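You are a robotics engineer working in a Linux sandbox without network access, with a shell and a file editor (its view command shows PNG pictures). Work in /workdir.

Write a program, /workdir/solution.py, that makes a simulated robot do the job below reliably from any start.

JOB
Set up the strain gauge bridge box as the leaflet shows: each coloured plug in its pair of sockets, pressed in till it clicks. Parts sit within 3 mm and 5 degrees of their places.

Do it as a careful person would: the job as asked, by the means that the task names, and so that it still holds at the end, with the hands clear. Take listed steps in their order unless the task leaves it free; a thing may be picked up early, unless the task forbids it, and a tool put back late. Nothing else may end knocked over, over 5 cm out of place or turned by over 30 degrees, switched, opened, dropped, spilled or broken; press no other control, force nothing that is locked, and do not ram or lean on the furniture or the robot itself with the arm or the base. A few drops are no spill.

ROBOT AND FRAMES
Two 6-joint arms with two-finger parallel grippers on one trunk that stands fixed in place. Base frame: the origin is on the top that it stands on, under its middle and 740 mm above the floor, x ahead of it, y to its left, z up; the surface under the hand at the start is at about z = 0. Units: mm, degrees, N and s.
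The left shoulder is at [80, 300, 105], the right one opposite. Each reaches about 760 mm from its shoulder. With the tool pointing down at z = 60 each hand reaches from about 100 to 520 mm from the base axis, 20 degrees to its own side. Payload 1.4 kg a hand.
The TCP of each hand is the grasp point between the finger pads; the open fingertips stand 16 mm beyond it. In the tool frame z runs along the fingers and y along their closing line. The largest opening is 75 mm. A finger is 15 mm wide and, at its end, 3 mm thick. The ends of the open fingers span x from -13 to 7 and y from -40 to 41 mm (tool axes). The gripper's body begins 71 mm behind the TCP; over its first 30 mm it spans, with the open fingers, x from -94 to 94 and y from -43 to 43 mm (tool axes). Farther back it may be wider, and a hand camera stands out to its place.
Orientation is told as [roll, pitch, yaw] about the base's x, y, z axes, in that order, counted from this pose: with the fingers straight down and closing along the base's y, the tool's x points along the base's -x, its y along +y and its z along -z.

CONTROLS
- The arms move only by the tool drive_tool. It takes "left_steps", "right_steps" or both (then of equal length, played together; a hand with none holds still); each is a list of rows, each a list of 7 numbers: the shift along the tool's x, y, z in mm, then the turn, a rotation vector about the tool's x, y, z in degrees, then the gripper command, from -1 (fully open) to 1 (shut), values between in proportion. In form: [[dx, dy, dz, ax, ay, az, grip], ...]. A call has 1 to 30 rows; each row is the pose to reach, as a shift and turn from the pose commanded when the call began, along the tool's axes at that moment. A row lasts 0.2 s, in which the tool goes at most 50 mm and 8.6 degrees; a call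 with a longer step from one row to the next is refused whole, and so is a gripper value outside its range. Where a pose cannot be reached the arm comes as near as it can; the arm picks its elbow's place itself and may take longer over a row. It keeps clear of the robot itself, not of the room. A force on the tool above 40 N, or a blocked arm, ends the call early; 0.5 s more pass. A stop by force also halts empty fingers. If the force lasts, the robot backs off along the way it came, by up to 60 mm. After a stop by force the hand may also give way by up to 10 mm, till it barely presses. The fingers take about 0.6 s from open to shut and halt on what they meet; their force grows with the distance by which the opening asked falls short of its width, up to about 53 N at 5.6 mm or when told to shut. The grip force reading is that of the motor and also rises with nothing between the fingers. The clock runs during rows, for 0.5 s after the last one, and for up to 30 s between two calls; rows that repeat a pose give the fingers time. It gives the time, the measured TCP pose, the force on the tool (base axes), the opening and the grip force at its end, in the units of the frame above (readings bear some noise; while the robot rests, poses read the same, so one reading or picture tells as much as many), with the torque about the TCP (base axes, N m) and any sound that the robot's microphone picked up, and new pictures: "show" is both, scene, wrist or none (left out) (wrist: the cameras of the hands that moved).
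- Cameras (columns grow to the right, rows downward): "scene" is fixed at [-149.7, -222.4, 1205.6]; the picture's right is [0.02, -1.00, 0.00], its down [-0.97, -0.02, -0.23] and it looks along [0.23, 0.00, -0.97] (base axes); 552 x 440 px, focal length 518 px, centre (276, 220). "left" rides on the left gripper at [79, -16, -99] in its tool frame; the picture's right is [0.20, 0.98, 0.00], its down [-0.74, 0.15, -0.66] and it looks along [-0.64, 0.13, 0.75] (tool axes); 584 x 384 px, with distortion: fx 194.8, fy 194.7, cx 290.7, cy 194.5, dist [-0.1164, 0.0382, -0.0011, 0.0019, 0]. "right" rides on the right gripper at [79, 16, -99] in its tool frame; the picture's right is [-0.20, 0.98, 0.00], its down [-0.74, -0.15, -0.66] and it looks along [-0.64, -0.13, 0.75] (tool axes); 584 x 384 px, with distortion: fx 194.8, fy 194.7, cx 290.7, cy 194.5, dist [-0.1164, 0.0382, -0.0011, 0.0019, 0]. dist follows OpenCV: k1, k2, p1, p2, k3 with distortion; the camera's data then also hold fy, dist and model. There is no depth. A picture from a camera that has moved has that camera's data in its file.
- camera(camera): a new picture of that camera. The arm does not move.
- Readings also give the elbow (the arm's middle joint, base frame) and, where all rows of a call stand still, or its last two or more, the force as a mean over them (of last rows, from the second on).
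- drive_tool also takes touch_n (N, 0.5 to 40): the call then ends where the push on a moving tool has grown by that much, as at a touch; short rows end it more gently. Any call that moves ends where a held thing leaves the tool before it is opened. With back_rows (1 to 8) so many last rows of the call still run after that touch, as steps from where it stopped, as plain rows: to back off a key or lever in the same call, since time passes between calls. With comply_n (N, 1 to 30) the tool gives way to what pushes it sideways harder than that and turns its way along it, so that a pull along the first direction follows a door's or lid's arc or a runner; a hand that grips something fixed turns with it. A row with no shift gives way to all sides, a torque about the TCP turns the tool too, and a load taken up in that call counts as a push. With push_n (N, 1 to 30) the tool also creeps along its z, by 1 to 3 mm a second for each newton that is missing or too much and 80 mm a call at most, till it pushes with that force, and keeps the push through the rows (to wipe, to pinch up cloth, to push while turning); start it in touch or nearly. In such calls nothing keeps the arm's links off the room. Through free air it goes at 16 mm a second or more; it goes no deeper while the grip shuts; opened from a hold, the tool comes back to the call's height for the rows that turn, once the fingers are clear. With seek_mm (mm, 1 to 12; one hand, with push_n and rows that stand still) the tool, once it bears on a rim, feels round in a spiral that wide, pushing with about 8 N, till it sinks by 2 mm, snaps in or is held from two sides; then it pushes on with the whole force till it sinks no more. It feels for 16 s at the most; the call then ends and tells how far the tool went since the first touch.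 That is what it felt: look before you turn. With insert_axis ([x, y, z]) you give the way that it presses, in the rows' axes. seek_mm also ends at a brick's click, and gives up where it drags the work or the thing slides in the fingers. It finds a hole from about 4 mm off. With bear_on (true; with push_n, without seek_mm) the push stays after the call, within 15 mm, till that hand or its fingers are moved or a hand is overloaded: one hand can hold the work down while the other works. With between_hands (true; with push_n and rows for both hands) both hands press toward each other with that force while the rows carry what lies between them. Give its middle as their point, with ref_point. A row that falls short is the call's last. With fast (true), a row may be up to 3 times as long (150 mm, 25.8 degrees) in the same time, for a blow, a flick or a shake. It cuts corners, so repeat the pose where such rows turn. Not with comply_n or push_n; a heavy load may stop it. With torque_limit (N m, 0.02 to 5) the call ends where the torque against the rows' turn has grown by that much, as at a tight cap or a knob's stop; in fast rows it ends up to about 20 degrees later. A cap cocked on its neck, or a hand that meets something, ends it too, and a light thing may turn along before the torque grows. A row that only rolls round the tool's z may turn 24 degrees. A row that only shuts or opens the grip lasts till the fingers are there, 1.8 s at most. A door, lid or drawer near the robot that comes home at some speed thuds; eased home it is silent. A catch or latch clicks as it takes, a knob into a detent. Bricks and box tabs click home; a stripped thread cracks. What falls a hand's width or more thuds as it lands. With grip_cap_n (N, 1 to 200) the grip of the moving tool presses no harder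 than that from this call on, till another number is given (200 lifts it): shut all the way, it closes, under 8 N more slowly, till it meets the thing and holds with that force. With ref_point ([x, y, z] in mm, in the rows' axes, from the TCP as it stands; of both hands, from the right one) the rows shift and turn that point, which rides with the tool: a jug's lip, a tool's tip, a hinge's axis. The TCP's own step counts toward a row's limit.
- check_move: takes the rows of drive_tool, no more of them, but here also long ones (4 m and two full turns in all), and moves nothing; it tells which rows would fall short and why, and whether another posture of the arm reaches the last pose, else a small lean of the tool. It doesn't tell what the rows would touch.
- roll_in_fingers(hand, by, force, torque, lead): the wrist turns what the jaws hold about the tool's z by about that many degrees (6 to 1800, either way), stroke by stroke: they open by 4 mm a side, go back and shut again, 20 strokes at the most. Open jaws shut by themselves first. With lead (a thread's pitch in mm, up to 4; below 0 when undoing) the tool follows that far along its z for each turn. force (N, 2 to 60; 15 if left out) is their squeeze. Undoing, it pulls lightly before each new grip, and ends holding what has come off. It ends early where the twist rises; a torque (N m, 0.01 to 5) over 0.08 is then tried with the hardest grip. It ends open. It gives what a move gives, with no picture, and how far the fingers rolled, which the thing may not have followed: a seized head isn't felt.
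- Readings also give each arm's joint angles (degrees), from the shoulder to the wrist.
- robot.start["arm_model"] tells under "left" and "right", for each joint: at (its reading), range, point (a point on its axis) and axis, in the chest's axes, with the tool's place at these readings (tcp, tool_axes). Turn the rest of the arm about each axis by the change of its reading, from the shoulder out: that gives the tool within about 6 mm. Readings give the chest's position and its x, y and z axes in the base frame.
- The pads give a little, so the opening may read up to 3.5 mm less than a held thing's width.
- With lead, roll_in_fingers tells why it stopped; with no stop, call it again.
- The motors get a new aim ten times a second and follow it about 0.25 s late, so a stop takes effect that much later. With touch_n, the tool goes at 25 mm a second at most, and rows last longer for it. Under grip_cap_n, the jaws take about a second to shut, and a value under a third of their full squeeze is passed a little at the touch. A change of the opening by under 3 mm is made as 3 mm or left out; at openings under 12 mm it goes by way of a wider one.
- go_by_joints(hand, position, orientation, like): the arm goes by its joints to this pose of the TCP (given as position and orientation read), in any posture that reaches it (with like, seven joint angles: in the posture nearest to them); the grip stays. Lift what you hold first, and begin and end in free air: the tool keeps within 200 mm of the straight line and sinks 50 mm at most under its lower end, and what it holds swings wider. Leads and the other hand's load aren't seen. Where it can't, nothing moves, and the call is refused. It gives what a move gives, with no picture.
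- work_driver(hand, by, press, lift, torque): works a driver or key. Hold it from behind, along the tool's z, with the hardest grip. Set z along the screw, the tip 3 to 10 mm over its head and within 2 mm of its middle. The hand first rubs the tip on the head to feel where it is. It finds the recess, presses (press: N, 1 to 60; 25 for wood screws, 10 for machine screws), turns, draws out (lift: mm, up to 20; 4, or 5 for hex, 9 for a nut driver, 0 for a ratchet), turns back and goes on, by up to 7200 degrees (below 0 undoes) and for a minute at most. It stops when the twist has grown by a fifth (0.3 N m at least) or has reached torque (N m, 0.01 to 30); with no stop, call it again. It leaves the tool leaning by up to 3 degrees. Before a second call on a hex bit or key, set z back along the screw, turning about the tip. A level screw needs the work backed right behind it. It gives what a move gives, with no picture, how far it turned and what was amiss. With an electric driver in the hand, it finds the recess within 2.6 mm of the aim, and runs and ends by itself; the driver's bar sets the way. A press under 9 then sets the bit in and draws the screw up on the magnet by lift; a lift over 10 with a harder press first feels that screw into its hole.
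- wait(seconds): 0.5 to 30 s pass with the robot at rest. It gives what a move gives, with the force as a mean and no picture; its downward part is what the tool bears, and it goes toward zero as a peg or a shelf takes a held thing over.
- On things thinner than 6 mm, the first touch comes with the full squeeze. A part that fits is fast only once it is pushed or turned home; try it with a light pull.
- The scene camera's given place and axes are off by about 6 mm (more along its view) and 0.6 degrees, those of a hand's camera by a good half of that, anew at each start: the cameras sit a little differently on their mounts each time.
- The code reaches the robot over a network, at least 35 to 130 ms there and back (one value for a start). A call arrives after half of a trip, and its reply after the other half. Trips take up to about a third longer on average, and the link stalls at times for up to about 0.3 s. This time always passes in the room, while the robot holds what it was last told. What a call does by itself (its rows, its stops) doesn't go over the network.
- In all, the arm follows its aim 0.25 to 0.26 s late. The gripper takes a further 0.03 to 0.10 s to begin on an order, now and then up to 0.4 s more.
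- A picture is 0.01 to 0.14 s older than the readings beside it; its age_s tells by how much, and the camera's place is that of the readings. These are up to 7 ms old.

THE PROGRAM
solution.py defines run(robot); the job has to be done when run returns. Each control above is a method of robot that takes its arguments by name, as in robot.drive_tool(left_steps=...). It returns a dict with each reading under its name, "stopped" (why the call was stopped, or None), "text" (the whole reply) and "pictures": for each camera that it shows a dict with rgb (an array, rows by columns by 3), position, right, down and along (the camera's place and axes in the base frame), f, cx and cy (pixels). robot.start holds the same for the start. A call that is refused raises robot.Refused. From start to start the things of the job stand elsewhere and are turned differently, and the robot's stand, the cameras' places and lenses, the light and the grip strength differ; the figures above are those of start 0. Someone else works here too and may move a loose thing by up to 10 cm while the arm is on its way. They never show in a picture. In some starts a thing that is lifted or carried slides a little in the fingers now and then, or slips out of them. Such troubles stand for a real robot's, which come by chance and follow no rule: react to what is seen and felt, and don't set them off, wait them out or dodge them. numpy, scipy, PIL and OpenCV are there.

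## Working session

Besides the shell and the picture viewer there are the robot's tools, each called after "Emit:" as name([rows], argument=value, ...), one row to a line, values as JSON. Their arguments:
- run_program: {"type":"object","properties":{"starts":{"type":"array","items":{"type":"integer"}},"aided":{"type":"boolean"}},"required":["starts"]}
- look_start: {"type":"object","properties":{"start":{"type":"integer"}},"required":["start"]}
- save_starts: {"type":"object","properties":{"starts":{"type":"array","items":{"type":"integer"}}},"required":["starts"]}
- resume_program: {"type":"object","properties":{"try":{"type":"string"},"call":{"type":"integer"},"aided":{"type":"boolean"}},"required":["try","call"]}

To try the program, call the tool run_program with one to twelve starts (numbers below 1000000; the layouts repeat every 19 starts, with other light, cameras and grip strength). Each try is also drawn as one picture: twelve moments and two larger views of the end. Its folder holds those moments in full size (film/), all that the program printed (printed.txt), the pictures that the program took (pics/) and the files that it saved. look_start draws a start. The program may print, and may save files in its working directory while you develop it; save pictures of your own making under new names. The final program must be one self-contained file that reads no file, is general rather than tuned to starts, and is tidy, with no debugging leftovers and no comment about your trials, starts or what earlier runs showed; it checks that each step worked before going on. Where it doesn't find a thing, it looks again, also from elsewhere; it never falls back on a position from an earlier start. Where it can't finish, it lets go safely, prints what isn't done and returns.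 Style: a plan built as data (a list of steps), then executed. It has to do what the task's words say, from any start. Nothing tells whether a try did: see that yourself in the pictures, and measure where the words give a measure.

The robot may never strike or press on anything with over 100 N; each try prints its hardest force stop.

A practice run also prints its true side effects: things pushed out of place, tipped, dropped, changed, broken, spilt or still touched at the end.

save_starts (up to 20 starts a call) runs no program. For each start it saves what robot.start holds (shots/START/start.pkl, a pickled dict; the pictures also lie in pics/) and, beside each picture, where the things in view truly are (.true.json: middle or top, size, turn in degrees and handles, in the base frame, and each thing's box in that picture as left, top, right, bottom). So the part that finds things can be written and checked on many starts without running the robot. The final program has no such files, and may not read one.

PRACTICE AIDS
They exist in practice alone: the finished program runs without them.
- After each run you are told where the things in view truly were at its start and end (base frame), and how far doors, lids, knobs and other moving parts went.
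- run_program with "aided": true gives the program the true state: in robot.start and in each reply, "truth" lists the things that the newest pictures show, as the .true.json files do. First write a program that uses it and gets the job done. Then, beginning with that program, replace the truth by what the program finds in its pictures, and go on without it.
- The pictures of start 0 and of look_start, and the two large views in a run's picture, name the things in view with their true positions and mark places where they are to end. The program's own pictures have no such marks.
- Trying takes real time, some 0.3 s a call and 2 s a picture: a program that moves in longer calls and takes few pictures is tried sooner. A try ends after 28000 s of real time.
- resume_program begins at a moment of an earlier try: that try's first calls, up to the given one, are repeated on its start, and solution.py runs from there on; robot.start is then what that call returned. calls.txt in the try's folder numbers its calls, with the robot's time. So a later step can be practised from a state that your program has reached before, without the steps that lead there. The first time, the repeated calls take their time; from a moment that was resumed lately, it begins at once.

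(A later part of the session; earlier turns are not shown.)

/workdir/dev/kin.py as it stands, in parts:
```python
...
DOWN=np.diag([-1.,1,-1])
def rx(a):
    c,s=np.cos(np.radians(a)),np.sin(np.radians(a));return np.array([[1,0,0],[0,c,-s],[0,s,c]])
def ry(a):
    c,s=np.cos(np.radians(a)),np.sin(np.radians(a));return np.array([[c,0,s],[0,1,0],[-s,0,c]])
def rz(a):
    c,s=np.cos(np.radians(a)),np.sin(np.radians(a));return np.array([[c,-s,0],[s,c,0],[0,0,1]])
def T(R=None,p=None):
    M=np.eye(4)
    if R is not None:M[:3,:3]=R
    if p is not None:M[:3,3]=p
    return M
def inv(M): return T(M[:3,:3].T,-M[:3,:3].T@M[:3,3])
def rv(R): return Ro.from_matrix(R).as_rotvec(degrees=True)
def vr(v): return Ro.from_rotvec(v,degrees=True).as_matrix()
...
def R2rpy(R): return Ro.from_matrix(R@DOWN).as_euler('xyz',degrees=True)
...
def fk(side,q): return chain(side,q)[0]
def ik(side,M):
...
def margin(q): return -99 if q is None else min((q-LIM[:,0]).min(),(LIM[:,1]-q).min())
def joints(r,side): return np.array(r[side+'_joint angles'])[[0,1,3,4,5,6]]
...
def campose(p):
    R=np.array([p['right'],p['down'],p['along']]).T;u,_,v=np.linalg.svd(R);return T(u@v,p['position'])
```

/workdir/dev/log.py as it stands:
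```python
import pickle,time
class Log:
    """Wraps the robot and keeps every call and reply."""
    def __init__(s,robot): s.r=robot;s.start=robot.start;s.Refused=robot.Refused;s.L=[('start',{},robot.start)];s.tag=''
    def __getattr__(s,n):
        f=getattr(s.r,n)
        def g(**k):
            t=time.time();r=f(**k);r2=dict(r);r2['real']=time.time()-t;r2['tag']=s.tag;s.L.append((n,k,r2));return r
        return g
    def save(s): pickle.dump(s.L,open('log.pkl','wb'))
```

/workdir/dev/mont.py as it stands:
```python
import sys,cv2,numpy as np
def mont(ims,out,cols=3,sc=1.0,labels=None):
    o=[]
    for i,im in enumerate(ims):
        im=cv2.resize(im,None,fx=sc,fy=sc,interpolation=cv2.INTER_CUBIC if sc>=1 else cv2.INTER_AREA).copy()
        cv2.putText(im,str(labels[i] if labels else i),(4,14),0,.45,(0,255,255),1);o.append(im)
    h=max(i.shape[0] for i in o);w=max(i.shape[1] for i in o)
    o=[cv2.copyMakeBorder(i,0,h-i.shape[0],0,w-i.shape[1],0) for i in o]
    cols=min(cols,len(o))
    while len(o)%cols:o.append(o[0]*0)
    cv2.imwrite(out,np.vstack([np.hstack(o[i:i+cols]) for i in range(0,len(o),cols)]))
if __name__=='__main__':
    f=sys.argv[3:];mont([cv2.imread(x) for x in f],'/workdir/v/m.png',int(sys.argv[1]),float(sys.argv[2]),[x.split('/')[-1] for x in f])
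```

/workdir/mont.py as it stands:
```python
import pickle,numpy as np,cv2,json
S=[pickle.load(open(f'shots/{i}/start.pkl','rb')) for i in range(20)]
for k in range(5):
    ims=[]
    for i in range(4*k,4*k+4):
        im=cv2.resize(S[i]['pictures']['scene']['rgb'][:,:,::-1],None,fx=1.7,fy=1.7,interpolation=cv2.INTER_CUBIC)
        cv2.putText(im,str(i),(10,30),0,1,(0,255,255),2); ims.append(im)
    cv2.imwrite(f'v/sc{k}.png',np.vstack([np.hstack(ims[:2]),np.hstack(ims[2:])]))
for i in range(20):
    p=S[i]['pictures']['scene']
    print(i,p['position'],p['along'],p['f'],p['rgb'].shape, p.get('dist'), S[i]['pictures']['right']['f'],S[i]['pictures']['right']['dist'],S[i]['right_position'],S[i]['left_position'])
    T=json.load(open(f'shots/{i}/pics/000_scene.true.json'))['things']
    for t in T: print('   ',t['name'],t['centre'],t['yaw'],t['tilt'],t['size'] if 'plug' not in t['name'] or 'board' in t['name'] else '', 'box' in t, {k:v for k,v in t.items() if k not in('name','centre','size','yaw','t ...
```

View /workdir/v/m.png

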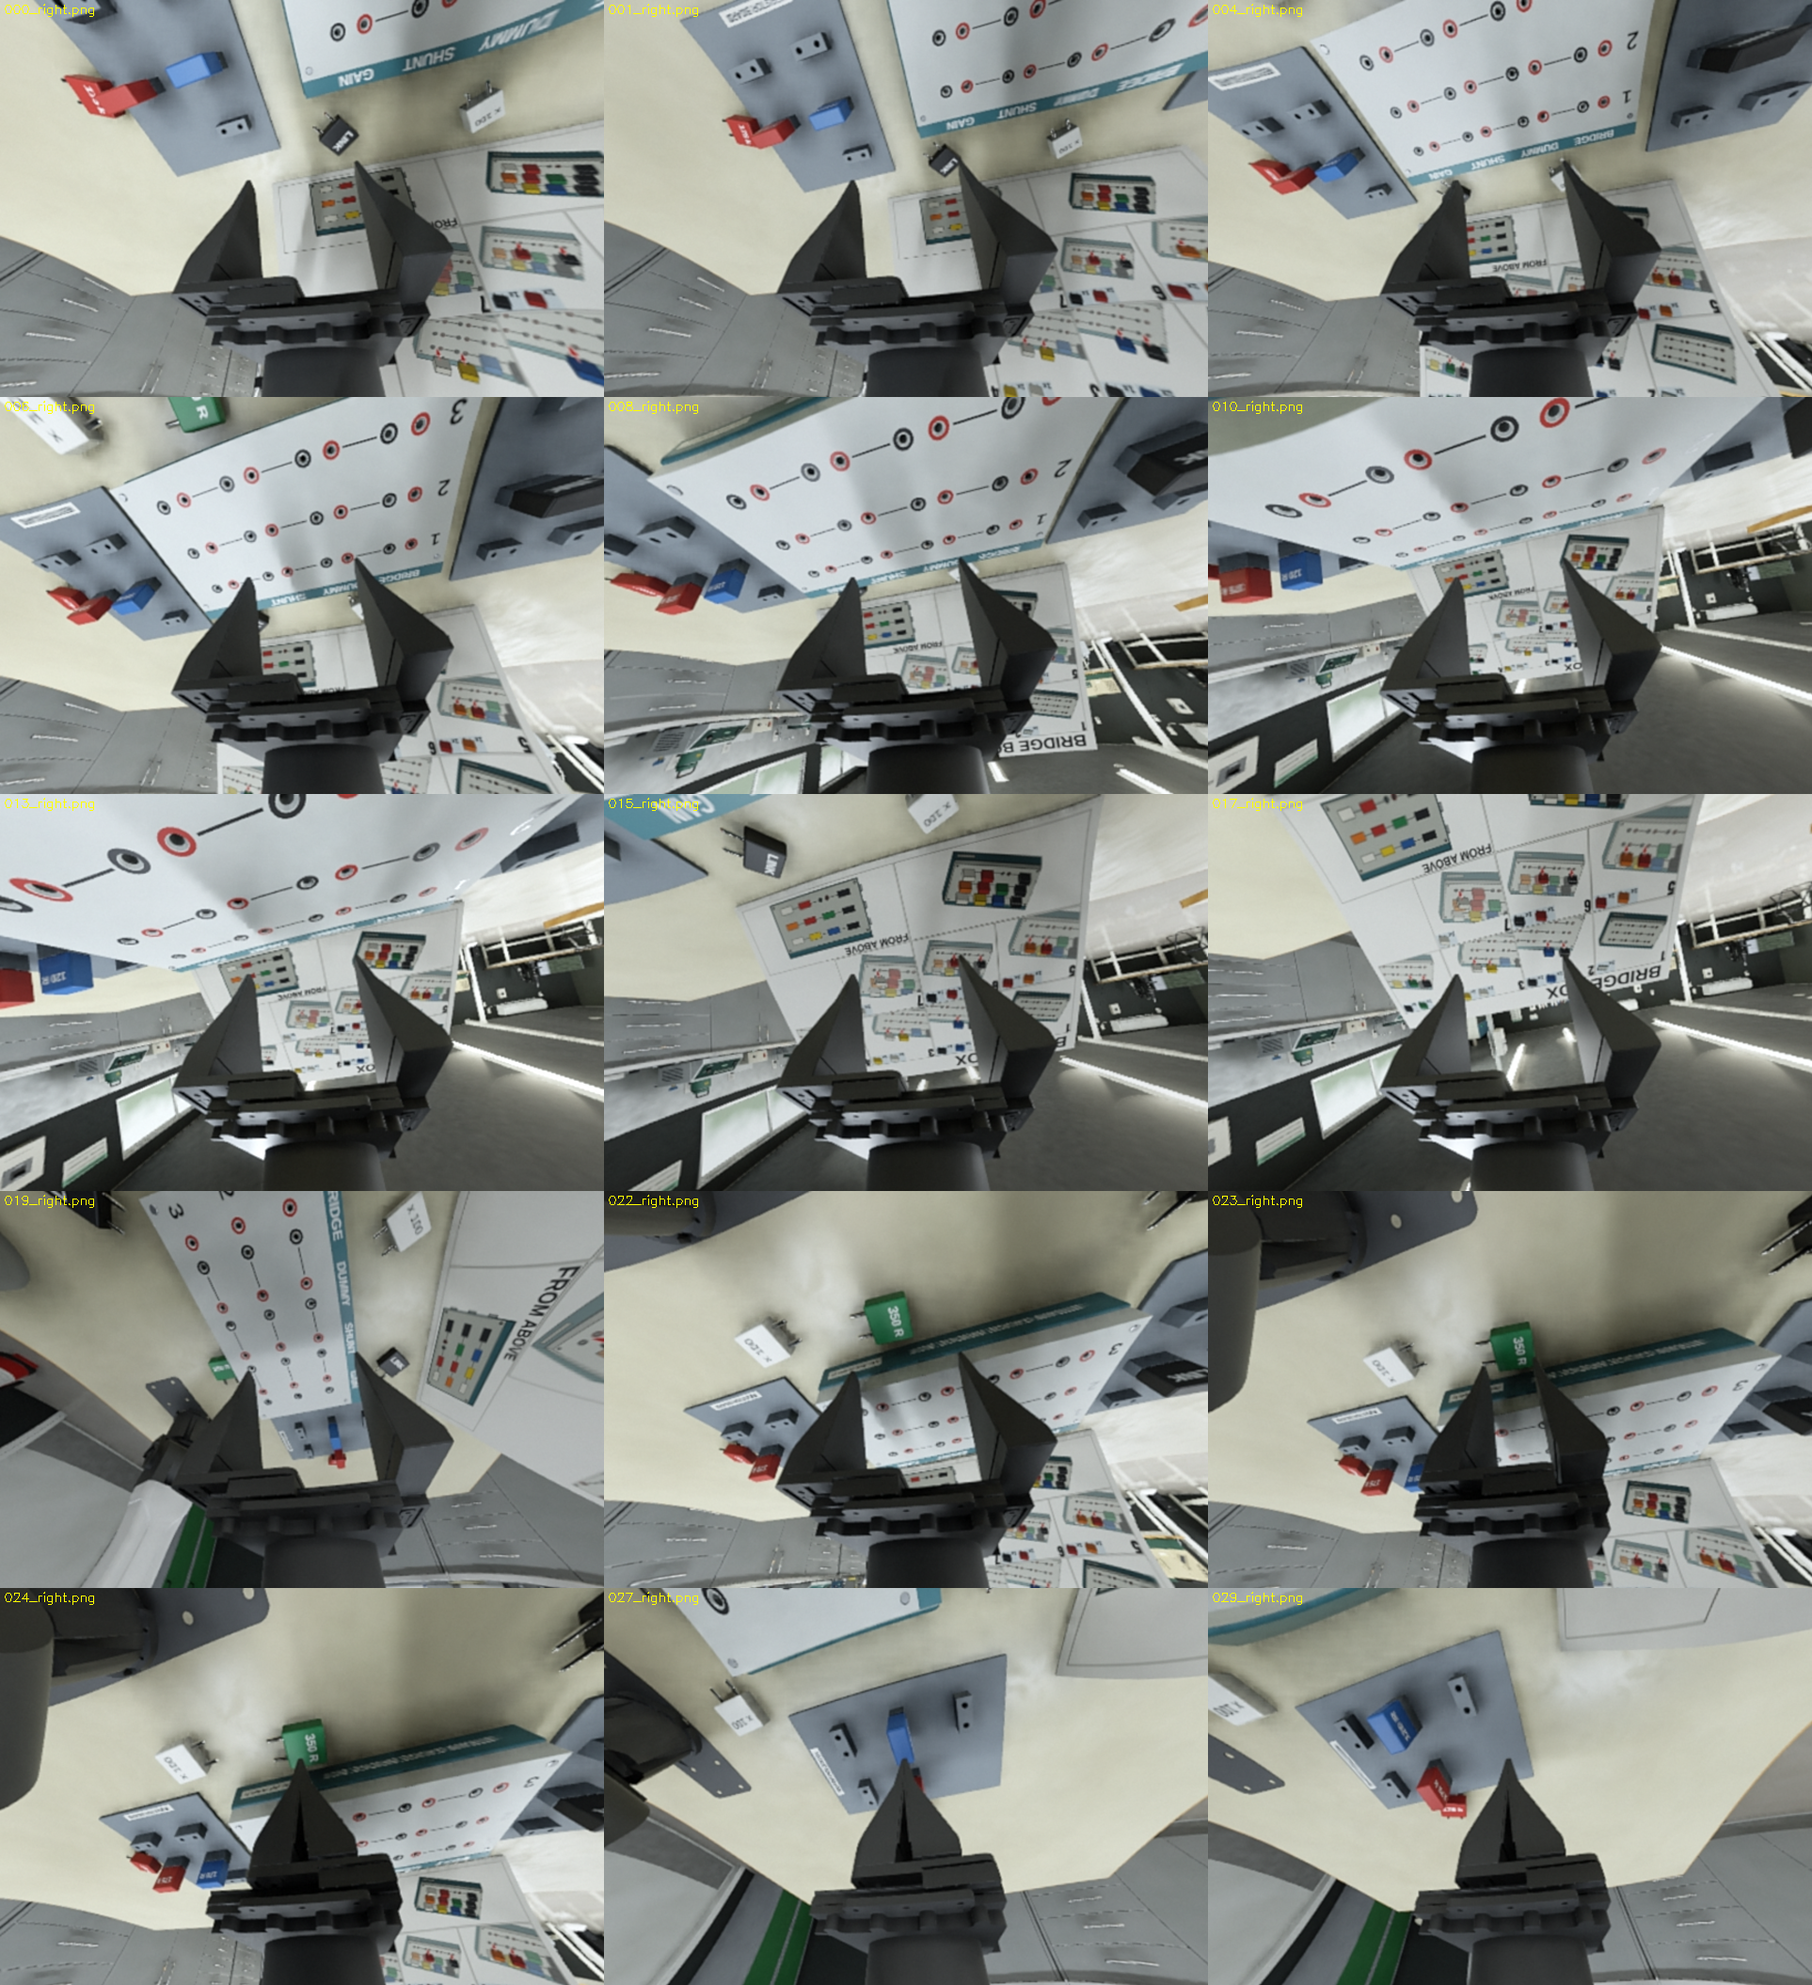

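```bash
cd /workdir; cat > dev/cam.py <<'E'
from kin import *
import cv2,pickle
np.set_printoptions(precision=2,suppress=True,linewidth=170)
def KD(p): return np.array([[p['f'],0,p['cx']],[0,p.get('fy',p['f']),p['cy']],[0,0,1]]),np.array(p.get('dist',np.zeros(5)),float)
def proj(p,C,X):
    X=np.asarray(X,float);c=(X-C[:3,3])@C[:3,:3];z=np.maximum(c[...,2],1e-3);x=c[...,0]/z;y=c[...,1]/z
    k1,k2,p1,p2,k3=p.get('dist',np.zeros(5));r=x*x+y*y;g=1+k1*r+k2*r*r
    return np.stack([p['f']*(x*g+2*p1*x*y+p2*(r+2*x*x))+p['cx'],p.get('fy',p['f'])*(y*g+p1*(r+2*y*y)+2*p2*x*y)+p['cy']],-1)
def rect(p,C,M,xr,yr,res):
    xs=np.arange(xr[0],xr[1],res);ys=np.arange(yr[1],yr[0],-res);X,Y=np.meshgrid(xs,ys)
    P=np.stack([X,Y,0*X],-1)@M[:3,:3].T+M[:3,3];u=proj(p,C,P).astype(np.float32)
    return cv2.remap(p['rgb'],u[...,0],u[...,1],cv2.INTER_CUBIC)[:,:,::-1]
def load(run): return pickle.load(open(f'/workdir/runs/{run}/log.pkl','rb'))
E
cat > t.py <<'E'
import sys;sys.path.insert(0,'dev')
from cam import *
from mont import mont
L=load('003_start9')
P=[r for n,k,r in L if 'right' in r.get('pictures',{})]
ims=[]
for i in (3,9):
  p=P[i]['pictures']['right'];ims.append(rect(p,campose(p),T(rz(-90),[285,-155,48]),(-150,150),(-100,100),1/3))
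for i in (7,8):
  p=P[i]['pictures']['right'];ims.append(rect(p,campose(p),T(rz(-92)@rx(62),[535,-146,133]),(-240,240),(-170,170),480/900))
mont(ims,'v/m.png',2)
E
python3 t.py
```

```text
(no output)
```

View /workdir/v/m.png

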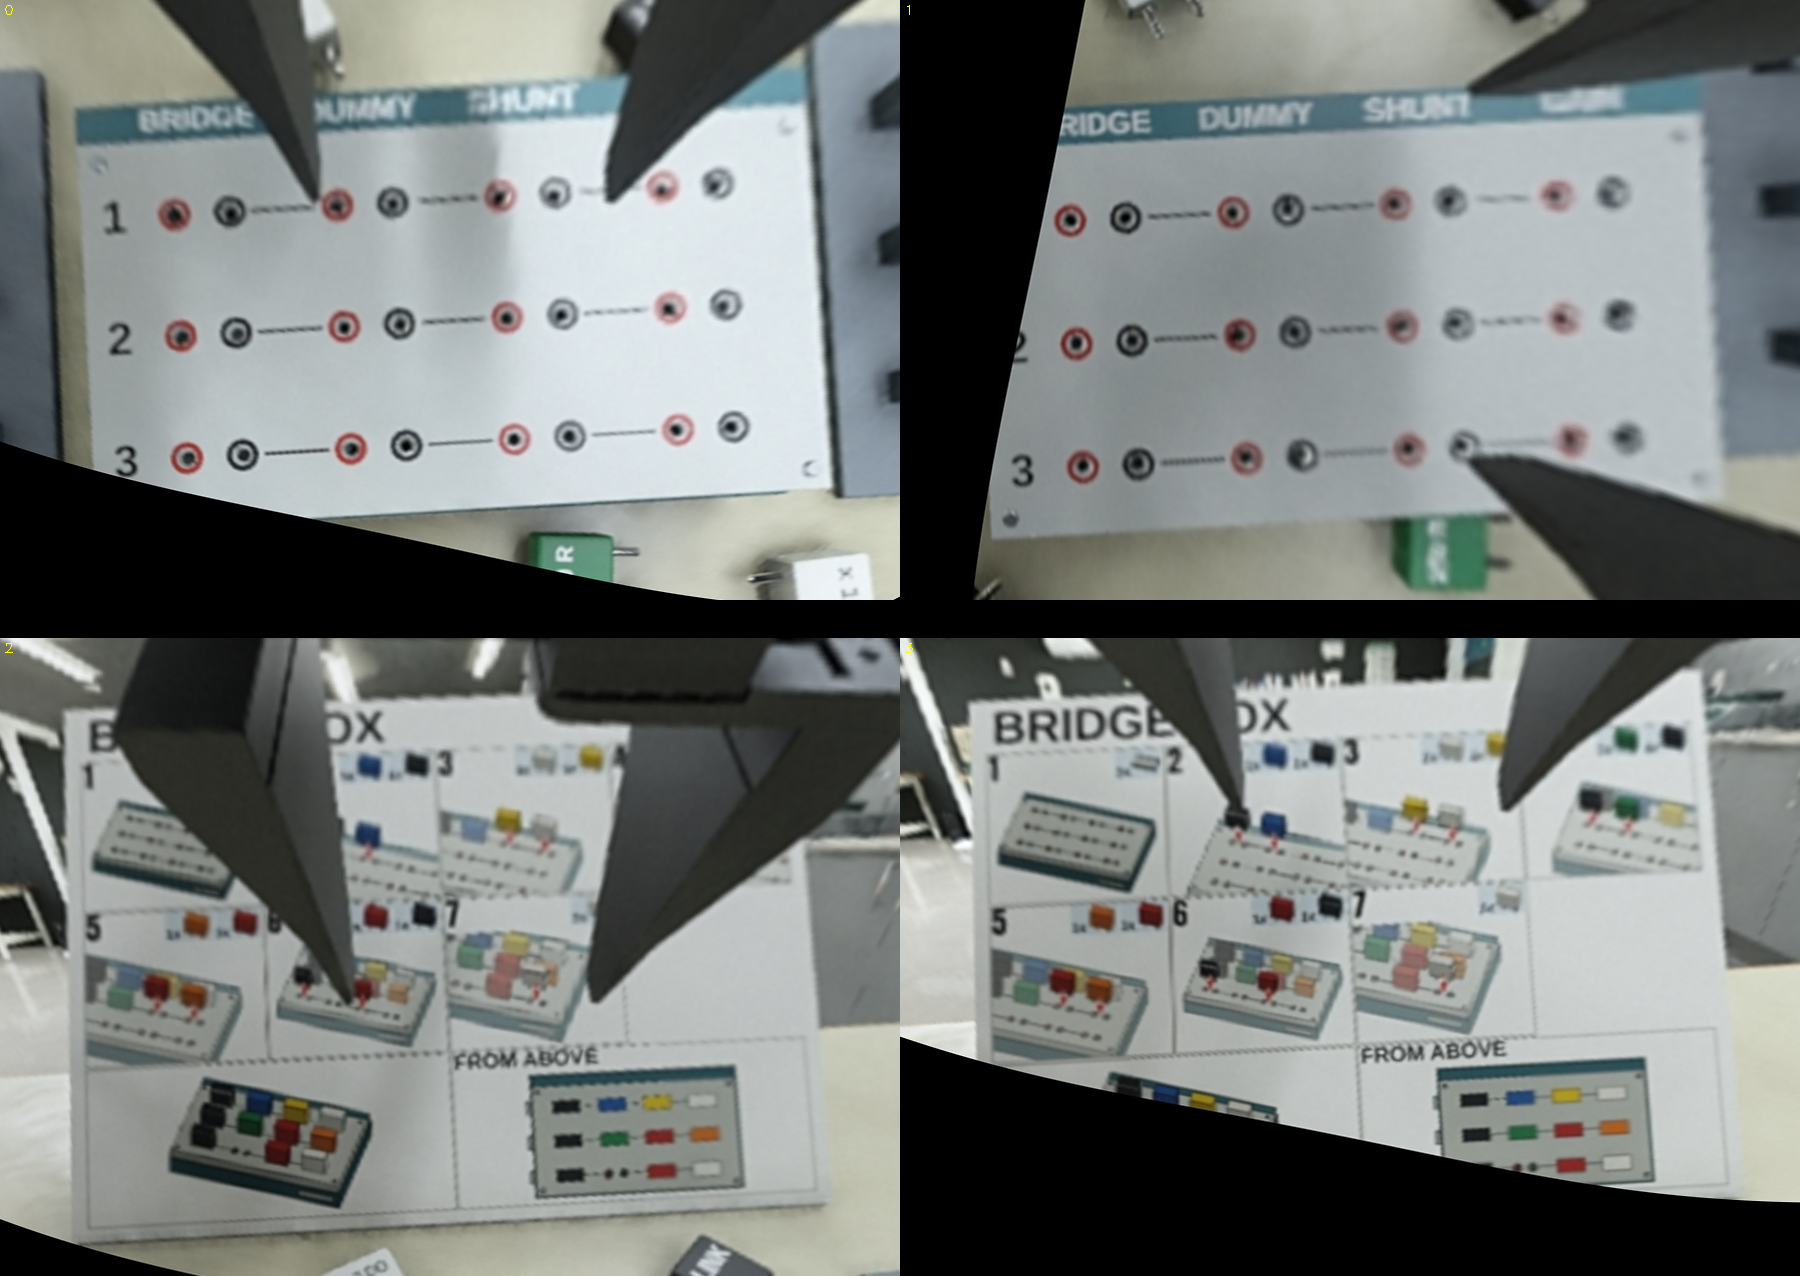

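```bash
cd /workdir
cat > dev/mv.py <<'E'
from cam import *
class Arm:
    def __init__(s,r,side):
        s.r=r;s.side=side;s.last=r.start;s.cmd=pose(r.start,side);s.grip=-1.0
    def jump(s,M):
        s.last=s.r.go_by_joints(hand=s.side,position=M[:3,3].tolist(),orientation=R2rpy(M[:3,:3]).tolist());s.cmd=M.copy()
        return s.rows([M,M])
    def rows(s,Ms,**k):
        while Ms:
            part,Ms=Ms[:20],Ms[20:]
            I=inv(s.cmd);rows=[[*map(float,(I@M)[:3,3]),*map(float,rv((I@M)[:3,:3])),float(s.grip)] for M in part]
            s.last=s.r.drive_tool(**{s.side+'_steps':rows},**k);s.cmd=part[-1].copy()
            s.r.L[-1][2]['cmd']=s.cmd.copy()
            if s.last['stopped']: print('STOP',s.last['stopped']);break
        return s.last
    def line(s,M,step=30,hold=0,**k):
        D=inv(s.cmd)@M;v=rv(D[:3,:3]);n=int(max(np.linalg.norm(D[:3,3])/step,np.linalg.norm(v)/min(7,step)))+1
        return s.rows([s.cmd@T(vr(v*i/n),D[:3,3]*i/n) for i in range(1,n+1)]+[M]*hold,**k)
    def joint(s,M,hold=0,**k):
        a,b=ik(s.side,s.cmd),ik(s.side,M);n=1
        while True:
            Ms=[fk(s.side,a+(b-a)*i/n) for i in range(n+1)]
            if all(np.linalg.norm((inv(x)@y)[:3,3])<40 and np.linalg.norm(rv((inv(x)@y)[:3,:3]))<8 for x,y in zip(Ms,Ms[1:])):break
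            n+=1
        return s.rows(Ms[1:]+[M]*hold,**k)
    def open(s,w,**k):
        s.grip=1-2*w/75;return s.rows([s.cmd],**k)
    def pose(s): return pose(s.last,s.side)
    def look(s):
        s.last=s.r.camera(camera=s.side);return s.last['pictures'][s.side]
    def err(s):
        M=s.pose();return np.r_[M[:3,3]-s.cmd[:3,3],rv(M[:3,:3]@s.cmd[:3,:3].T)]
E
cat > solution.py <<'E'
import sys;sys.path.insert(0,'/workdir/dev')
from mv import *
from log import Log
def run(robot):
    r=Log(robot);a=Arm(r,'right');rng=np.random.default_rng(1)
    b=[t for t in robot.start['truth'] if t['name']=='bridge box'][0]
    a.jump(T(DOWN,[330,-290,140]))
    x=r.camera(camera='right');print(x.keys())
    n=0
    while n<50:
        R=rz(rng.uniform(0,50))@ry(-rng.uniform(-5,40))@rx(rng.uniform(-30,30))@DOWN@rz(rng.uniform(-115,115))
        tgt=np.r_[b['centre'][:2]+rng.uniform(-50,50,2),48];d=R@[-.35,-.1,.93]
        if d[2]>-.6: continue
        p=tgt-d*rng.uniform(180,300)-R@[79,16,-99]
        M=T(R,p)
        if p[2]<115 or margin(ik('right',M))<4 or p[0]>340 or np.hypot(*p[:2])<200: continue
        x=a.joint(M,hold=n%3,show='wrist');n+=1
        print(n%3,a.err(),joints(x,'right')-ik('right',M),x['right_contact_force'])
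    M=T(rz(10)@ry(-10)@DOWN,[b['centre'][0]+10,b['centre'][1],120]);a.joint(M,hold=2,show='wrist')
    q=ik('right',M)
    for j in range(6):
        for d in (1,2,3,2.5,2,1.5,1,0,-1,-.5,0):
            q2=q.copy();q2[j]+=d;x=a.joint(fk('right',q2),show='wrist')
            print(j,d,joints(x,'right')-q,x['right_contact_force'])
    r.save()
E
```

```text
(no output)
```

Emit:
run_program(starts=[9,4,15], aided=true)

```text
start 9: the program ran to its end; ended at 208 s after 122 calls; force stops 0; side effects: none; picture: runs/004_start9/film.png
truly, at the start (base frame, mm): bridge box middle [285.0, -155.0, 24.0], turned -90.0 degrees; black link plug middle [312.0, 54.0, 31.0], turned -90.0 degrees; blue dummy plug middle [312.0, -364.0, 31.0], turned -90.0 degrees; yellow shunt plug middle [203.0, 90.0, 14.0], turned 126.0 degrees; white gain plug middle [417.0, -99.0, 8.0], turned 115.0 degrees; black link plug middle [409.0, -260.0, 8.0], turned 127.0 degrees; green dummy plug middle [180.0, -210.0, 8.0], turned 176.0 degrees; red shunt plug middle [301.0, -495.0, 11.0], turned 158.0 degrees; orange gain plug middle [312.0, 126.0, 31.0], turned -90.0 degrees; black link plug middle [152.0, -12.0, 8.0], turned -141.0 degrees; red shunt plug middle [312.0, -436.0, 31.0], turned -90.0 degrees; white gain plug middle [165.0, -303.0, 8.0], turned 4.0 degrees; resistor board middle [310.0, -400.0, 11.0], turned -90.0 degrees; leaflet middle [563.0, -146.0, 133.0], turned -92.0 degrees; plug board middle [310.0, 90.0, 11.0], turned -90.0 degrees
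truly, at the end (base frame, mm): bridge box middle [285.0, -155.0, 24.0], turned -90.0 degrees; black link plug middle [312.0, 54.0, 31.0], turned -90.0 degrees; blue dummy plug middle [312.0, -364.0, 31.0], turned -90.0 degrees; yellow shunt plug middle [203.0, 90.0, 14.0], turned 126.0 degrees; white gain plug middle [417.0, -99.0, 8.0], turned 115.0 degrees; black link plug middle [409.0, -260.0, 8.0], turned 127.0 degrees; green dummy plug middle [180.0, -210.0, 8.0], turned 176.0 degrees; red shunt plug middle [301.0, -495.0, 11.0], turned 158.0 degrees; orange gain plug middle [312.0, 126.0, 31.0], turned -90.0 degrees; black link plug middle [152.0, -12.0, 8.0], turned -141.0 degrees; red shunt plug middle [312.0, -436.0, 31.0], turned -90.0 degrees; white gain plug middle [165.0, -303.0, 8.0], turned 4.0 degrees; plug board middle [310.0, 90.0, 11.0], turned -90.0 degrees; leaflet middle [563.0, -146.0, 133.0], turned -92.0 degrees; resistor board middle [310.0, -400.0, 11.0], turned -90.0 degrees
.27] [0.6, -0.4, 1.0]
2 2.5 [ 0.08  0.03  2.59  0.06 -0.01  0.17] [-1.1, -1.7, -1.6]
2 2 [0.18 0.23 2.09 0.06 0.09 0.37] [-3.6, -3.9, -3.4]
2 1.5 [-0.02  0.23  1.69  0.06 -0.01  0.27] [-1.7, -0.2, 0.1]
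2 1 [ 0.18  0.23  1.19 -0.04  0.19  0.17] [-2.7, -3.3, -3.3]
2 0 [-0.12  0.23  0.19 -0.04  0.09  0.17] [-5.0, -2.5, -3.6]
2 -1 [ 0.08  0.23 -0.81  0.06  0.09  0.17] [-1.3, -2.1, -1.8]
2 -0.5 [-0.02  0.03 -0.61 -0.14 -0.01  0.17] [1.5, 1.5, -0.1]
2 0 [ 0.18  0.13 -0.41  0.06  0.09  0.17] [-3.1, -2.2, -2.2]
3 1 [-0.12  0.13 -0.31  0.86 -0.01  0.07] [1.1, 2.1, 2.2]
3 2 [-0.02  0.13 -0.21  1.66 -0.01  0.17] [0.6, -0.8, 0.0]
3 3 [-0.02  0.13 -0.21  2.76 -0.01  0.17] [-0.2, 0.3, -0.3]
3 2.5 [ 0.08  0.13 -0.21  2.66 -0.01  0.17] [-0.2, -1.5, -1.4]
3 2 [ 0.18  0.13 -0.21  2.26  0.09  0.27] [-1.9, -2.3, -1.6]
3 1.5 [ 0.08  0.23 -0.21  1.86  0.09  0.17] [-0.4, -0.1, -1.5]
3 1 [-0.02  0.23 -0.21  1.26 -0.01  0.17] [-1.6, -1.1, -2.1]
3 0 [-0.02  0.23 -0.21  0.36 -0.01  0.27] [-0.9, 0.1, -0.8]
3 -1 [ 0.08  0.13 -0.11 -0.84 -0.01  0.27] [2.6, 2.7, 1.8]
3 -0.5 [-0.02  0.13 -0.11 -0.74 -0.01  0.27] [1.2, 0.7, 0.8]
3 0 [ 0.18  0.13 -0.11 -0.24  0.09  0.37] [0.1, -0.8, -0.5]
4 1 [ 0.08  0.23 -0.11 -0.04  0.79  0.27] [0.2, 0.1, -0.7]
4 2 [-0.02  0.23 -0.11 -0.14  1.59  0.17] [0.3, -0.3, 0.2]
4 3 [-0.12  0.23 -0.11 -0.04  2.59  0.07] [-3.3, -1.9, -1.2]
4 2.5 [-0.12  0.23 -0.11 -0.14  2.49  0.07] [-2.9, -1.0, -2.3]
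4 2 [-0.02  0.13 -0.11 -0.14  2.29  0.07] [1.2, 1.1, 1.1]
4 1.5 [ 0.18  0.23 -0.11 -0.04  1.89  0.17] [-1.5, -0.7, 0.0]
4 1 [ 0.08  0.23 -0.11 -0.04  1.39  0.17] [-0.8, -1.0, -0.1]
4 0 [ 0.18  0.23 -0.11 -0.04  0.49  0.17] [0.5, -0.3, -0.8]
4 -1 [-0.02  0.13 -0.11 -0.04 -0.91  0.07] [0.6, 1.3, 0.1]
4 -0.5 [ 0.08  0.23 -0.11  0.06 -0.41  0.27] [-2.6, -1.7, -2.2]
4 0 [ 0.08  0.23 -0.11 -0.04 -0.01  0.27] [0.0, -0.4, 0.4]
5 1 [ 0.08  0.23 -0.11  0.06 -0.11  0.87] [-1.3, -0.6, -2.8]
5 2 [ 0.18  0.23 -0.31  0.16 -0.11  1.87] [2.7, 1.0, 1.3]
5 3 [ 0.18  0.33 -0.31  0.16 -0.11  2.87] [0.3, -0.7, -1.1]
5 2.5 [ 0.08  0.23 -0.31  0.16 -0.11  2.87] [-0.2, -0.1, 0.3]
5 2 [-0.02  0.23 -0.31  0.16 -0.11  2.37] [0.5, 1.0, 0.7]
5 1.5 [ 0.08  0.33 -0.31  0.16 -0.11  1.67] [-2.7, -2.3, -2.4]
5 1 [-0.02  0.23 -0.21  0.16 -0.11  1.27] [-0.4, 0.7, 0.0]
5 0 [-0.02  0.23 -0.21  0.16 -0.11  0.37] [0.2, 0.4, 0.8]
5 -1 [-0.12  0.23 -0.21  0.16 -0.01 -0.63] [2.3, 2.2, 1.3]
5 -0.5 [ 0.08  0.33 -0.21  0.16 -0.01 -0.33] [0.3, 0.4, -0.5]
5 0 [ 0.18  0.33 -0.11  0.16 -0.01  0.07] [-3.5, -2.6, -3.0]

start 4: the program ran to its end; ended at 206 s after 122 calls; force stops 0; side effects: none; picture: runs/004_start4/film.png
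truly, at the start (base frame, mm): bridge box middle [285.0, -155.0, 24.0], turned -90.0 degrees; black link plug middle [310.0, 52.0, 31.0], turned -95.0 degrees; blue dummy plug middle [312.0, -364.0, 31.0], turned -90.0 degrees; yellow shunt plug middle [395.0, -38.0, 8.0], turned 104.0 degrees; white gain plug middle [407.0, -110.0, 8.0], turned 120.0 degrees; black link plug middle [428.0, -410.0, 8.0], turned 97.0 degrees; green dummy plug middle [351.0, 225.0, 8.0], turned -108.0 degrees; red shunt plug middle [184.0, -351.0, 10.0], turned 77.0 degrees; orange gain plug middle [315.0, 124.0, 31.0], turned -95.0 degrees; black link plug middle [437.0, 97.0, 11.0], turned -21.0 degrees; red shunt plug middle [312.0, -436.0, 31.0], turned -90.0 degrees; white gain plug middle [157.0, -115.0, 8.0], turned -147.0 degrees; resistor board middle [310.0, -400.0, 11.0], turned -90.0 degrees; leaflet middle [583.0, -194.0, 133.0], turned -85.0 degrees; plug board middle [310.0, 88.0, 11.0], turned -95.0 degrees
truly, at the end (base frame, mm): bridge box middle [285.0, -155.0, 24.0], turned -90.0 degrees; black link plug middle [310.0, 52.0, 31.0], turned -95.0 degrees; blue dummy plug middle [312.0, -364.0, 31.0], turned -90.0 degrees; yellow shunt plug middle [395.0, -38.0, 8.0], turned 104.0 degrees; white gain plug middle [407.0, -110.0, 8.0], turned 120.0 degrees; black link plug middle [428.0, -410.0, 8.0], turned 97.0 degrees; green dummy plug middle [351.0, 225.0, 8.0], turned -108.0 degrees; red shunt plug middle [184.0, -351.0, 10.0], turned 77.0 degrees; orange gain plug middle [315.0, 124.0, 31.0], turned -95.0 degrees; black link plug middle [437.0, 97.0, 11.0], turned -21.0 degrees; red shunt plug middle [312.0, -436.0, 31.0], turned -90.0 degrees; white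 gain plug middle [157.0, -115.0, 8.0], turned -147.0 degrees; plug board middle [310.0, 88.0, 11.0], turned -95.0 degrees; resistor board middle [310.0, -400.0, 11.0], turned -90.0 degrees; leaflet middle [583.0, -194.0, 133.0], turned -85.0 degrees
0, 0.9, 0.2]
2 2.5 [ 0.08 -0.17  2.89 -0.04 -0.01  0.27] [-1.2, -1.2, -0.7]
2 2 [-0.02 -0.07  2.09  0.06 -0.01  0.27] [-2.8, -1.4, -3.8]
2 1.5 [-0.02 -0.07  1.69  0.06 -0.01  0.27] [-1.4, -0.6, -1.7]
2 1 [-0.02  0.13  1.09  0.06 -0.01  0.27] [-1.4, -1.0, -1.6]
2 0 [-0.12  0.13  0.29 -0.04 -0.01  0.27] [-2.2, -0.5, -1.0]
2 -1 [-0.02  0.13 -0.91 -0.04 -0.01  0.07] [-3.2, -1.6, -2.1]
2 -0.5 [ 0.08  0.13 -0.81 -0.14  0.09  0.17] [1.6, 1.2, 2.4]
2 0 [ 0.08  0.13 -0.01 -0.24  0.09  0.27] [-2.4, -0.5, -1.0]
3 1 [ 0.18  0.13 -0.01  0.86  0.09  0.27] [0.5, 0.4, -0.6]
3 2 [ 0.18  0.23 -0.01  1.96  0.09  0.17] [-2.0, -1.4, -1.6]
3 3 [ 0.18  0.13 -0.01  2.96  0.09  0.17] [-1.0, 0.0, -2.1]
3 2.5 [-0.02  0.23 -0.21  2.66 -0.01  0.07] [-1.1, -1.0, -0.8]
3 2 [-0.12  0.23 -0.11  2.16 -0.01  0.07] [-2.7, -0.9, -0.5]
3 1.5 [-0.02  0.23 -0.11  1.66  0.09  0.07] [-3.4, -1.7, -1.3]
3 1 [ 0.18  0.23 -0.11  1.06  0.09  0.17] [0.4, 0.3, -2.5]
3 0 [-0.02  0.23 -0.11  0.26  0.09  0.17] [0.0, -0.2, -0.6]
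3 -1 [ 0.18  0.23 -0.11 -0.74  0.09  0.17] [3.3, 1.1, 1.5]
3 -0.5 [ 0.08  0.13  0.19 -0.64  0.09  0.17] [-1.9, -0.4, -0.7]
3 0 [ 0.08  0.23 -0.01 -0.14  0.09  0.17] [-2.0, -1.7, -0.9]
4 1 [ 0.08  0.23  0.09 -0.24  0.89  0.17] [1.6, 1.0, 1.6]
4 2 [ 0.18  0.23  0.19 -0.24  1.79  0.27] [1.1, 0.3, -0.1]
4 3 [-0.02  0.23  0.09 -0.14  2.79  0.17] [-4.3, -1.5, -3.6]
4 2.5 [ 0.18  0.23  0.09 -0.14  2.69  0.27] [-0.7, 0.0, 0.1]
4 2 [ 0.18  0.23  0.09 -0.04  2.39  0.27] [-0.2, -0.9, -0.6]
4 1.5 [ 0.18  0.23  0.09 -0.14  2.09  0.37] [0.4, -0.1, 0.4]
4 1 [ 0.28  0.13  0.09 -0.04  1.39  0.17] [4.2, 2.2, 1.8]
4 0 [-0.02  0.13  0.09 -0.14  0.29  0.17] [-3.3, -1.4, -2.3]
4 -1 [-0.02  0.13  0.09 -0.04 -0.71  0.17] [0.2, 0.0, -0.7]
4 -0.5 [ 0.08  0.23 -0.01 -0.04 -0.61  0.27] [3.2, 2.0, 1.2]
4 0 [ 0.28  0.23 -0.01  0.06 -0.21  0.27] [3.3, 0.2, 1.7]
5 1 [ 0.08  0.23 -0.01  0.06 -0.11  0.97] [0.6, -0.1, 0.6]
5 2 [ 0.18  0.23 -0.01  0.06 -0.11  1.77] [0.1, -0.1, -0.6]
5 3 [ 0.18  0.23 -0.01  0.06 -0.11  2.87] [-0.1, 0.0, -0.4]
5 2.5 [ 0.28  0.23 -0.01  0.06  0.19  2.77] [3.3, 1.5, 2.2]
5 2 [-0.02  0.23 -0.01  0.06 -0.01  2.37] [-2.9, -0.3, -3.2]
5 1.5 [ 0.08  0.23 -0.01  0.06  0.09  2.07] [-0.4, -1.1, -1.0]
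5 1 [ 0.08  0.23 -0.01  0.06  0.09  1.57] [-0.2, -0.3, -1.3]
5 0 [ 0.08  0.23 -0.11  0.06  0.09  0.47] [0.3, -0.7, 0.3]
5 -1 [ 0.08  0.23 -0.11  0.06  0.09 -0.53] [0.1, -0.6, 0.5]
5 -0.5 [ 0.08  0.23 -0.11  0.06  0.09 -0.53] [-0.2, 0.2, -1.0]
5 0 [ 0.18  0.23 -0.11  0.06  0.09 -0.03] [1.2, -0.1, 0.7]

start 15: the program ran to its end; ended at 200 s after 123 calls; force stops 0; side effects: none; picture: runs/004_start15/film.png
truly, at the start (base frame, mm): bridge box middle [258.0, -176.0, 24.0], turned -88.0 degrees; black link plug middle [312.0, 54.0, 31.0], turned -90.0 degrees; blue dummy plug middle [303.0, -363.0, 31.0], turned -90.0 degrees; yellow shunt plug middle [450.0, 190.0, 8.0], turned -149.0 degrees; white gain plug middle [401.0, 33.0, 14.0], turned -9.0 degrees; black link plug middle [407.0, -414.0, 14.0], turned 131.0 degrees; green dummy plug middle [150.0, 54.0, 8.0], turned -17.0 degrees; red shunt plug middle [403.0, -298.0, 10.0], turned 22.0 degrees; orange gain plug middle [312.0, 126.0, 31.0], turned -90.0 degrees; black link plug middle [292.0, 237.0, 8.0], turned 132.0 degrees; red shunt plug middle [303.0, -435.0, 31.0], turned -90.0 degrees; white gain plug middle [222.0, -534.0, 8.0], turned -146.0 degrees; resistor board middle [301.0, -399.0, 11.0], turned -90.0 degrees; leaflet middle [571.0, -166.0, 133.0], turned -86.0 degrees; plug board middle [310.0, 90.0, 11.0], turned -90.0 degrees
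truly, at the end (base frame, mm): bridge box middle [258.0, -176.0, 24.0], turned -88.0 degrees; black link plug middle [312.0, 54.0, 31.0], turned -90.0 degrees; blue dummy plug middle [303.0, -363.0, 31.0], turned -90.0 degrees; yellow shunt plug middle [450.0, 190.0, 8.0], turned -149.0 degrees; white gain plug middle [401.0, 33.0, 14.0], turned -9.0 degrees; black link plug middle [407.0, -414.0, 14.0], turned 131.0 degrees; green dummy plug middle [150.0, 54.0, 8.0], turned -17.0 degrees; red shunt plug middle [403.0, -298.0, 10.0], turned 22.0 degrees; orange gain plug middle [312.0, 126.0, 31.0], turned -90.0 degrees; black link plug middle [292.0, 237.0, 8.0], turned 132.0 degrees; white gain plug middle [222.0, -534.0, 8.0], turned -146.0 degrees; resistor board middle [301.0, -399.0, 11.0], turned -90.0 degrees; plug board middle [310.0, 90.0, 11.0], turned -90.0 degrees; leaflet middle [571.0, -166.0, 133.0], turned -86.0 degrees
.08  18.14   1.88 -32.45  36.63] [-1.5, 1.6, -2.9]
2 0 [-39.35  -6.88  17.24   2.08 -31.95  36.13] [2.1, 0.7, 0.9]
2 -1 [-40.35  -6.88  16.74   2.28 -31.55  35.73] [-1.9, 2.2, -1.5]
2 -0.5 [-40.15  -6.88  16.74   2.38 -31.55  35.53] [-1.7, 0.7, -0.1]
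2 0 [-39.65  -7.08  17.24   2.08 -31.65  35.93] [1.3, 1.6, 2.4]
3 1 [-39.45  -7.08  17.24   2.88 -31.95  35.83] [-0.6, -1.0, -0.5]
3 2 [-39.35  -6.88  17.14   3.78 -32.65  35.33] [-0.6, 0.4, 0.8]
3 3 [-39.05  -6.88  17.14   4.68 -32.95  35.33] [-1.2, 0.4, -1.3]
3 2.5 [-38.95  -6.88  17.04   4.58 -32.95  35.33] [0.8, -0.6, -1.0]
3 2 [-39.25  -6.88  17.04   4.38 -32.95  35.23] [-2.3, 2.1, 0.7]
3 1.5 [-39.15  -6.68  17.04   3.58 -32.85  35.23] [2.7, -1.0, 0.9]
3 1 [-39.15  -6.68  17.04   3.08 -32.65  35.43] [1.7, -1.5, -0.1]
3 0 [-39.45  -6.78  17.04   2.48 -32.35  35.53] [-2.7, -0.5, -2.0]
3 -1 [-39.75  -6.58  17.14   1.38 -31.65  35.83] [-0.2, 0.3, 1.0]
3 -0.5 [-39.55  -6.88  17.14   1.48 -31.65  35.93] [1.0, 0.2, 0.7]
3 0 [-39.45  -6.88  17.24   1.68 -31.65  36.13] [1.5, -1.4, 0.1]
4 1 [-39.45  -6.88  17.24   2.18 -31.05  35.93] [0.7, -0.7, 0.6]
4 2 [-39.45  -6.78  17.14   3.28 -30.25  35.63] [-1.6, 0.2, -1.0]
4 3 [-39.45  -6.18  16.94   3.88 -29.45  35.03] [-0.9, 0.1, -2.8]
4 2.5 [-39.55  -6.18  16.94   3.68 -29.65  35.03] [-0.4, 0.2, 0.0]
4 2 [-39.55  -6.18  16.84   3.48 -29.75  35.23] [2.2, -1.2, 0.5]
4 1.5 [-39.55  -6.18  16.84   3.28 -30.25  35.23] [-1.1, -0.3, 0.4]
4 1 [-39.65  -6.48  16.94   3.08 -30.65  35.33] [1.3, 0.3, 1.0]
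4 0 [-39.65  -6.78  17.04   2.28 -31.35  35.63] [2.0, -1.2, 1.0]
4 -1 [-39.55  -6.78  17.14   1.98 -32.05  35.93] [0.8, 0.0, 0.1]
4 -0.5 [-39.45  -6.78  17.14   2.08 -31.95  35.93] [-3.0, 0.1, -3.1]
4 0 [-39.55  -6.78  17.14   2.08 -31.95  35.83] [-3.4, 0.8, -1.4]
5 1 [-39.65  -6.78  17.14   2.08 -31.75  36.53] [1.8, -0.1, 0.7]
5 2 [-39.55  -6.68  17.14   2.18 -31.75  37.53] [0.7, -0.2, -1.2]
5 3 [-39.65  -6.68  17.14   2.08 -31.65  38.73] [-1.0, 0.0, 0.9]
5 2.5 [-39.45  -6.78  17.14   2.08 -31.75  38.33] [1.6, -1.4, -0.2]
5 2 [-39.55  -6.68  17.14   2.18 -31.75  38.13] [-0.1, 0.9, -0.4]
5 1.5 [-39.65  -6.88  17.24   1.98 -31.75  37.63] [1.8, 0.8, 0.9]
5 1 [-39.45  -6.78  17.14   2.08 -31.75  37.33] [-1.6, 1.2, 0.0]
5 0 [-39.55  -6.88  17.14   2.08 -31.75  36.33] [-0.7, -0.1, -0.1]
5 -1 [-39.55  -6.88  17.14   2.08 -31.75  35.33] [1.3, -0.6, -0.3]
5 -0.5 [-39.55  -6.78  17.14   2.08 -31.75  35.43] [-0.8, -0.2, -1.1]
5 0 [-39.65  -6.98  17.24   1.98 -31.75  35.73] [0.8, -0.2, 0.4]
```

```bash
cd /workdir; cat > t.py <<'E'
import sys;sys.path.insert(0,'dev')
from cam import *
for run in ('004_start9','004_start4','004_start15'):
  L=load(run);E=[];H=[]
  for i,(n,k,r) in enumerate(L):
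    if 'cmd' in r:
        e=joints(r,'right')-ik('right',r['cmd']);E.append(e);H.append(len(k['right_steps']))
        if abs(e).max()>3:
            print(i,e,r['text'][:200],'...',r['text'][-400:],ik('right',r['cmd']),np.array(k['right_steps'])[-3:],len(k['right_steps']),len(L[i-1][1]['right_steps']));break
  E=np.array(E);print(run,E[:50].std(0),E[:50].mean(0),sum(r.get('real',0) for _,_,r in L))
E
python3 t.py; sed -n 52,76p runs/004_start9/printed.txt | cut -c1-50
```

```text
004_start9 [0.26 0.27 0.37 0.26 0.34 0.35] [-0.05  0.03 -0.04  0.01  0.   -0.05] 204.49732565879822
004_start4 [0.27 0.29 0.32 0.29 0.34 0.39] [ 0.    0.01 -0.03  0.06  0.01 -0.01] 198.28862309455872
54 [-14.49  -5.68   1.98   5.13  -4.16  70.05] time: 141.2
left_position: [395.8, 296.8, 117.2]
left_orientation: [-0.1, 1.1, 0.0]
left_contact_force: [0.1, -0.6, -0.8]
left_torque: [0.01, -0.02, 0.02]
left_opening: 74.9
left_finger_force: 0.0
lef ... ght_joint angles: [13.1, -43.1, 0.0, 136.3, 58.0, 77.6, -1.7]
right_elbow: [-96.0, -336.0, 298.1]
right hand out of reach, approached as far as the arm can: row 8 (row 8: the arm would meet the robot's body; short by 3.0 mm and 6.0 degrees)
right joints allow a turn about the tool's z of: [110.0, 0.0]
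chest position: [0.2, 0.1, 105.0]
chest axes: [[1.0, 0.0, 0.0], [0.0, 1.0, 0.0], [0.0, 0.0, 1.0]] [ 27.59 -37.42 134.32  52.87  81.76 -71.75] [[ -38.33   31.29   27.31   -6.78    0.84 -137.61   -1.  ]
 [ -38.33   31.29   27.31   -6.78    0.84 -137.61   -1.  ]
 [ -38.33   31.29   27.31   -6.78    0.84 -137.61   -1.  ]] 20 6
004_start15 [0.27 0.26 0.37 0.24 0.37 0.35] [ 0.01  0.02 -0.02  0.01  0.01 -0.  ] 194.6218192577362
0 1 [ 0.78  0.03  0.19 -0.04 -0.21  0.27] [-1.8, -
0 2 [ 1.78  0.13 -0.11  0.16 -0.11  0.07] [-2.4, -
0 3 [ 2.68  0.03 -0.11  0.16 -0.11  0.07] [-0.4, -
0 2.5 [ 2.28  0.03 -0.11  0.16 -0.21 -0.13] [-0.4,
0 2 [ 2.08  0.03 -0.11  0.16 -0.21 -0.03] [-0.4, 0
0 1.5 [ 1.68  0.03 -0.11  0.16 -0.11 -0.03] [1.8, 
0 1 [ 1.08  0.13 -0.11  0.16 -0.11 -0.03] [-0.6, 0
0 0 [ 0.18  0.03 -0.11  0.16 -0.11 -0.03] [0.3, 1.
0 -1 [-0.82  0.03 -0.11  0.16 -0.11 -0.03] [-0.2, 
0 -0.5 [-0.52  0.03 -0.11  0.16 -0.11  0.07] [1.7,
0 0 [-0.22  0.03 -0.11  0.16 -0.11  0.07] [3.8, 1.
1 1 [-0.12  0.53 -0.11  0.06 -0.01  0.17] [2.3, -0
1 2 [-0.02  1.93 -0.01  0.16  0.09  0.17] [-3.8, -
1 3 [-0.02  2.63 -0.01  0.16  0.09  0.17] [1.5, 0.
1 2.5 [-0.12  2.73 -0.11  0.26 -0.01  0.27] [-4.9,
1 2 [-0.02  2.53 -0.11  0.26 -0.01  0.27] [-0.2, 0
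1 1.5 [-0.02  1.93 -0.21  0.16 -0.01  0.27] [1.4, 
1 1 [-0.02  1.23 -0.11 -0.04 -0.01  0.27] [2.5, 1.
1 0 [ 0.08  0.13  0.09 -0.14 -0.01  0.27] [1.9, 1.
1 -1 [ 0.08 -0.67 -0.01  0.06 -0.01  0.07] [-0.2, 
1 -0.5 [-0.02 -0.67 -0.01  0.06 -0.01  0.07] [0.1,
1 0 [ 0.08 -0.27 -0.01  0.06  0.09  0.27] [-0.1, -
2 1 [ 0.08 -0.17  0.69  0.06  0.09  0.17] [0.4, 0.
2 2 [ 0.08 -0.07  2.09 -0.14  0.09  0.17] [3.1, 1.
2 3 [ 0.08  0.03  2.79 -0.04  0.09  0.27] [0.6, -0
```

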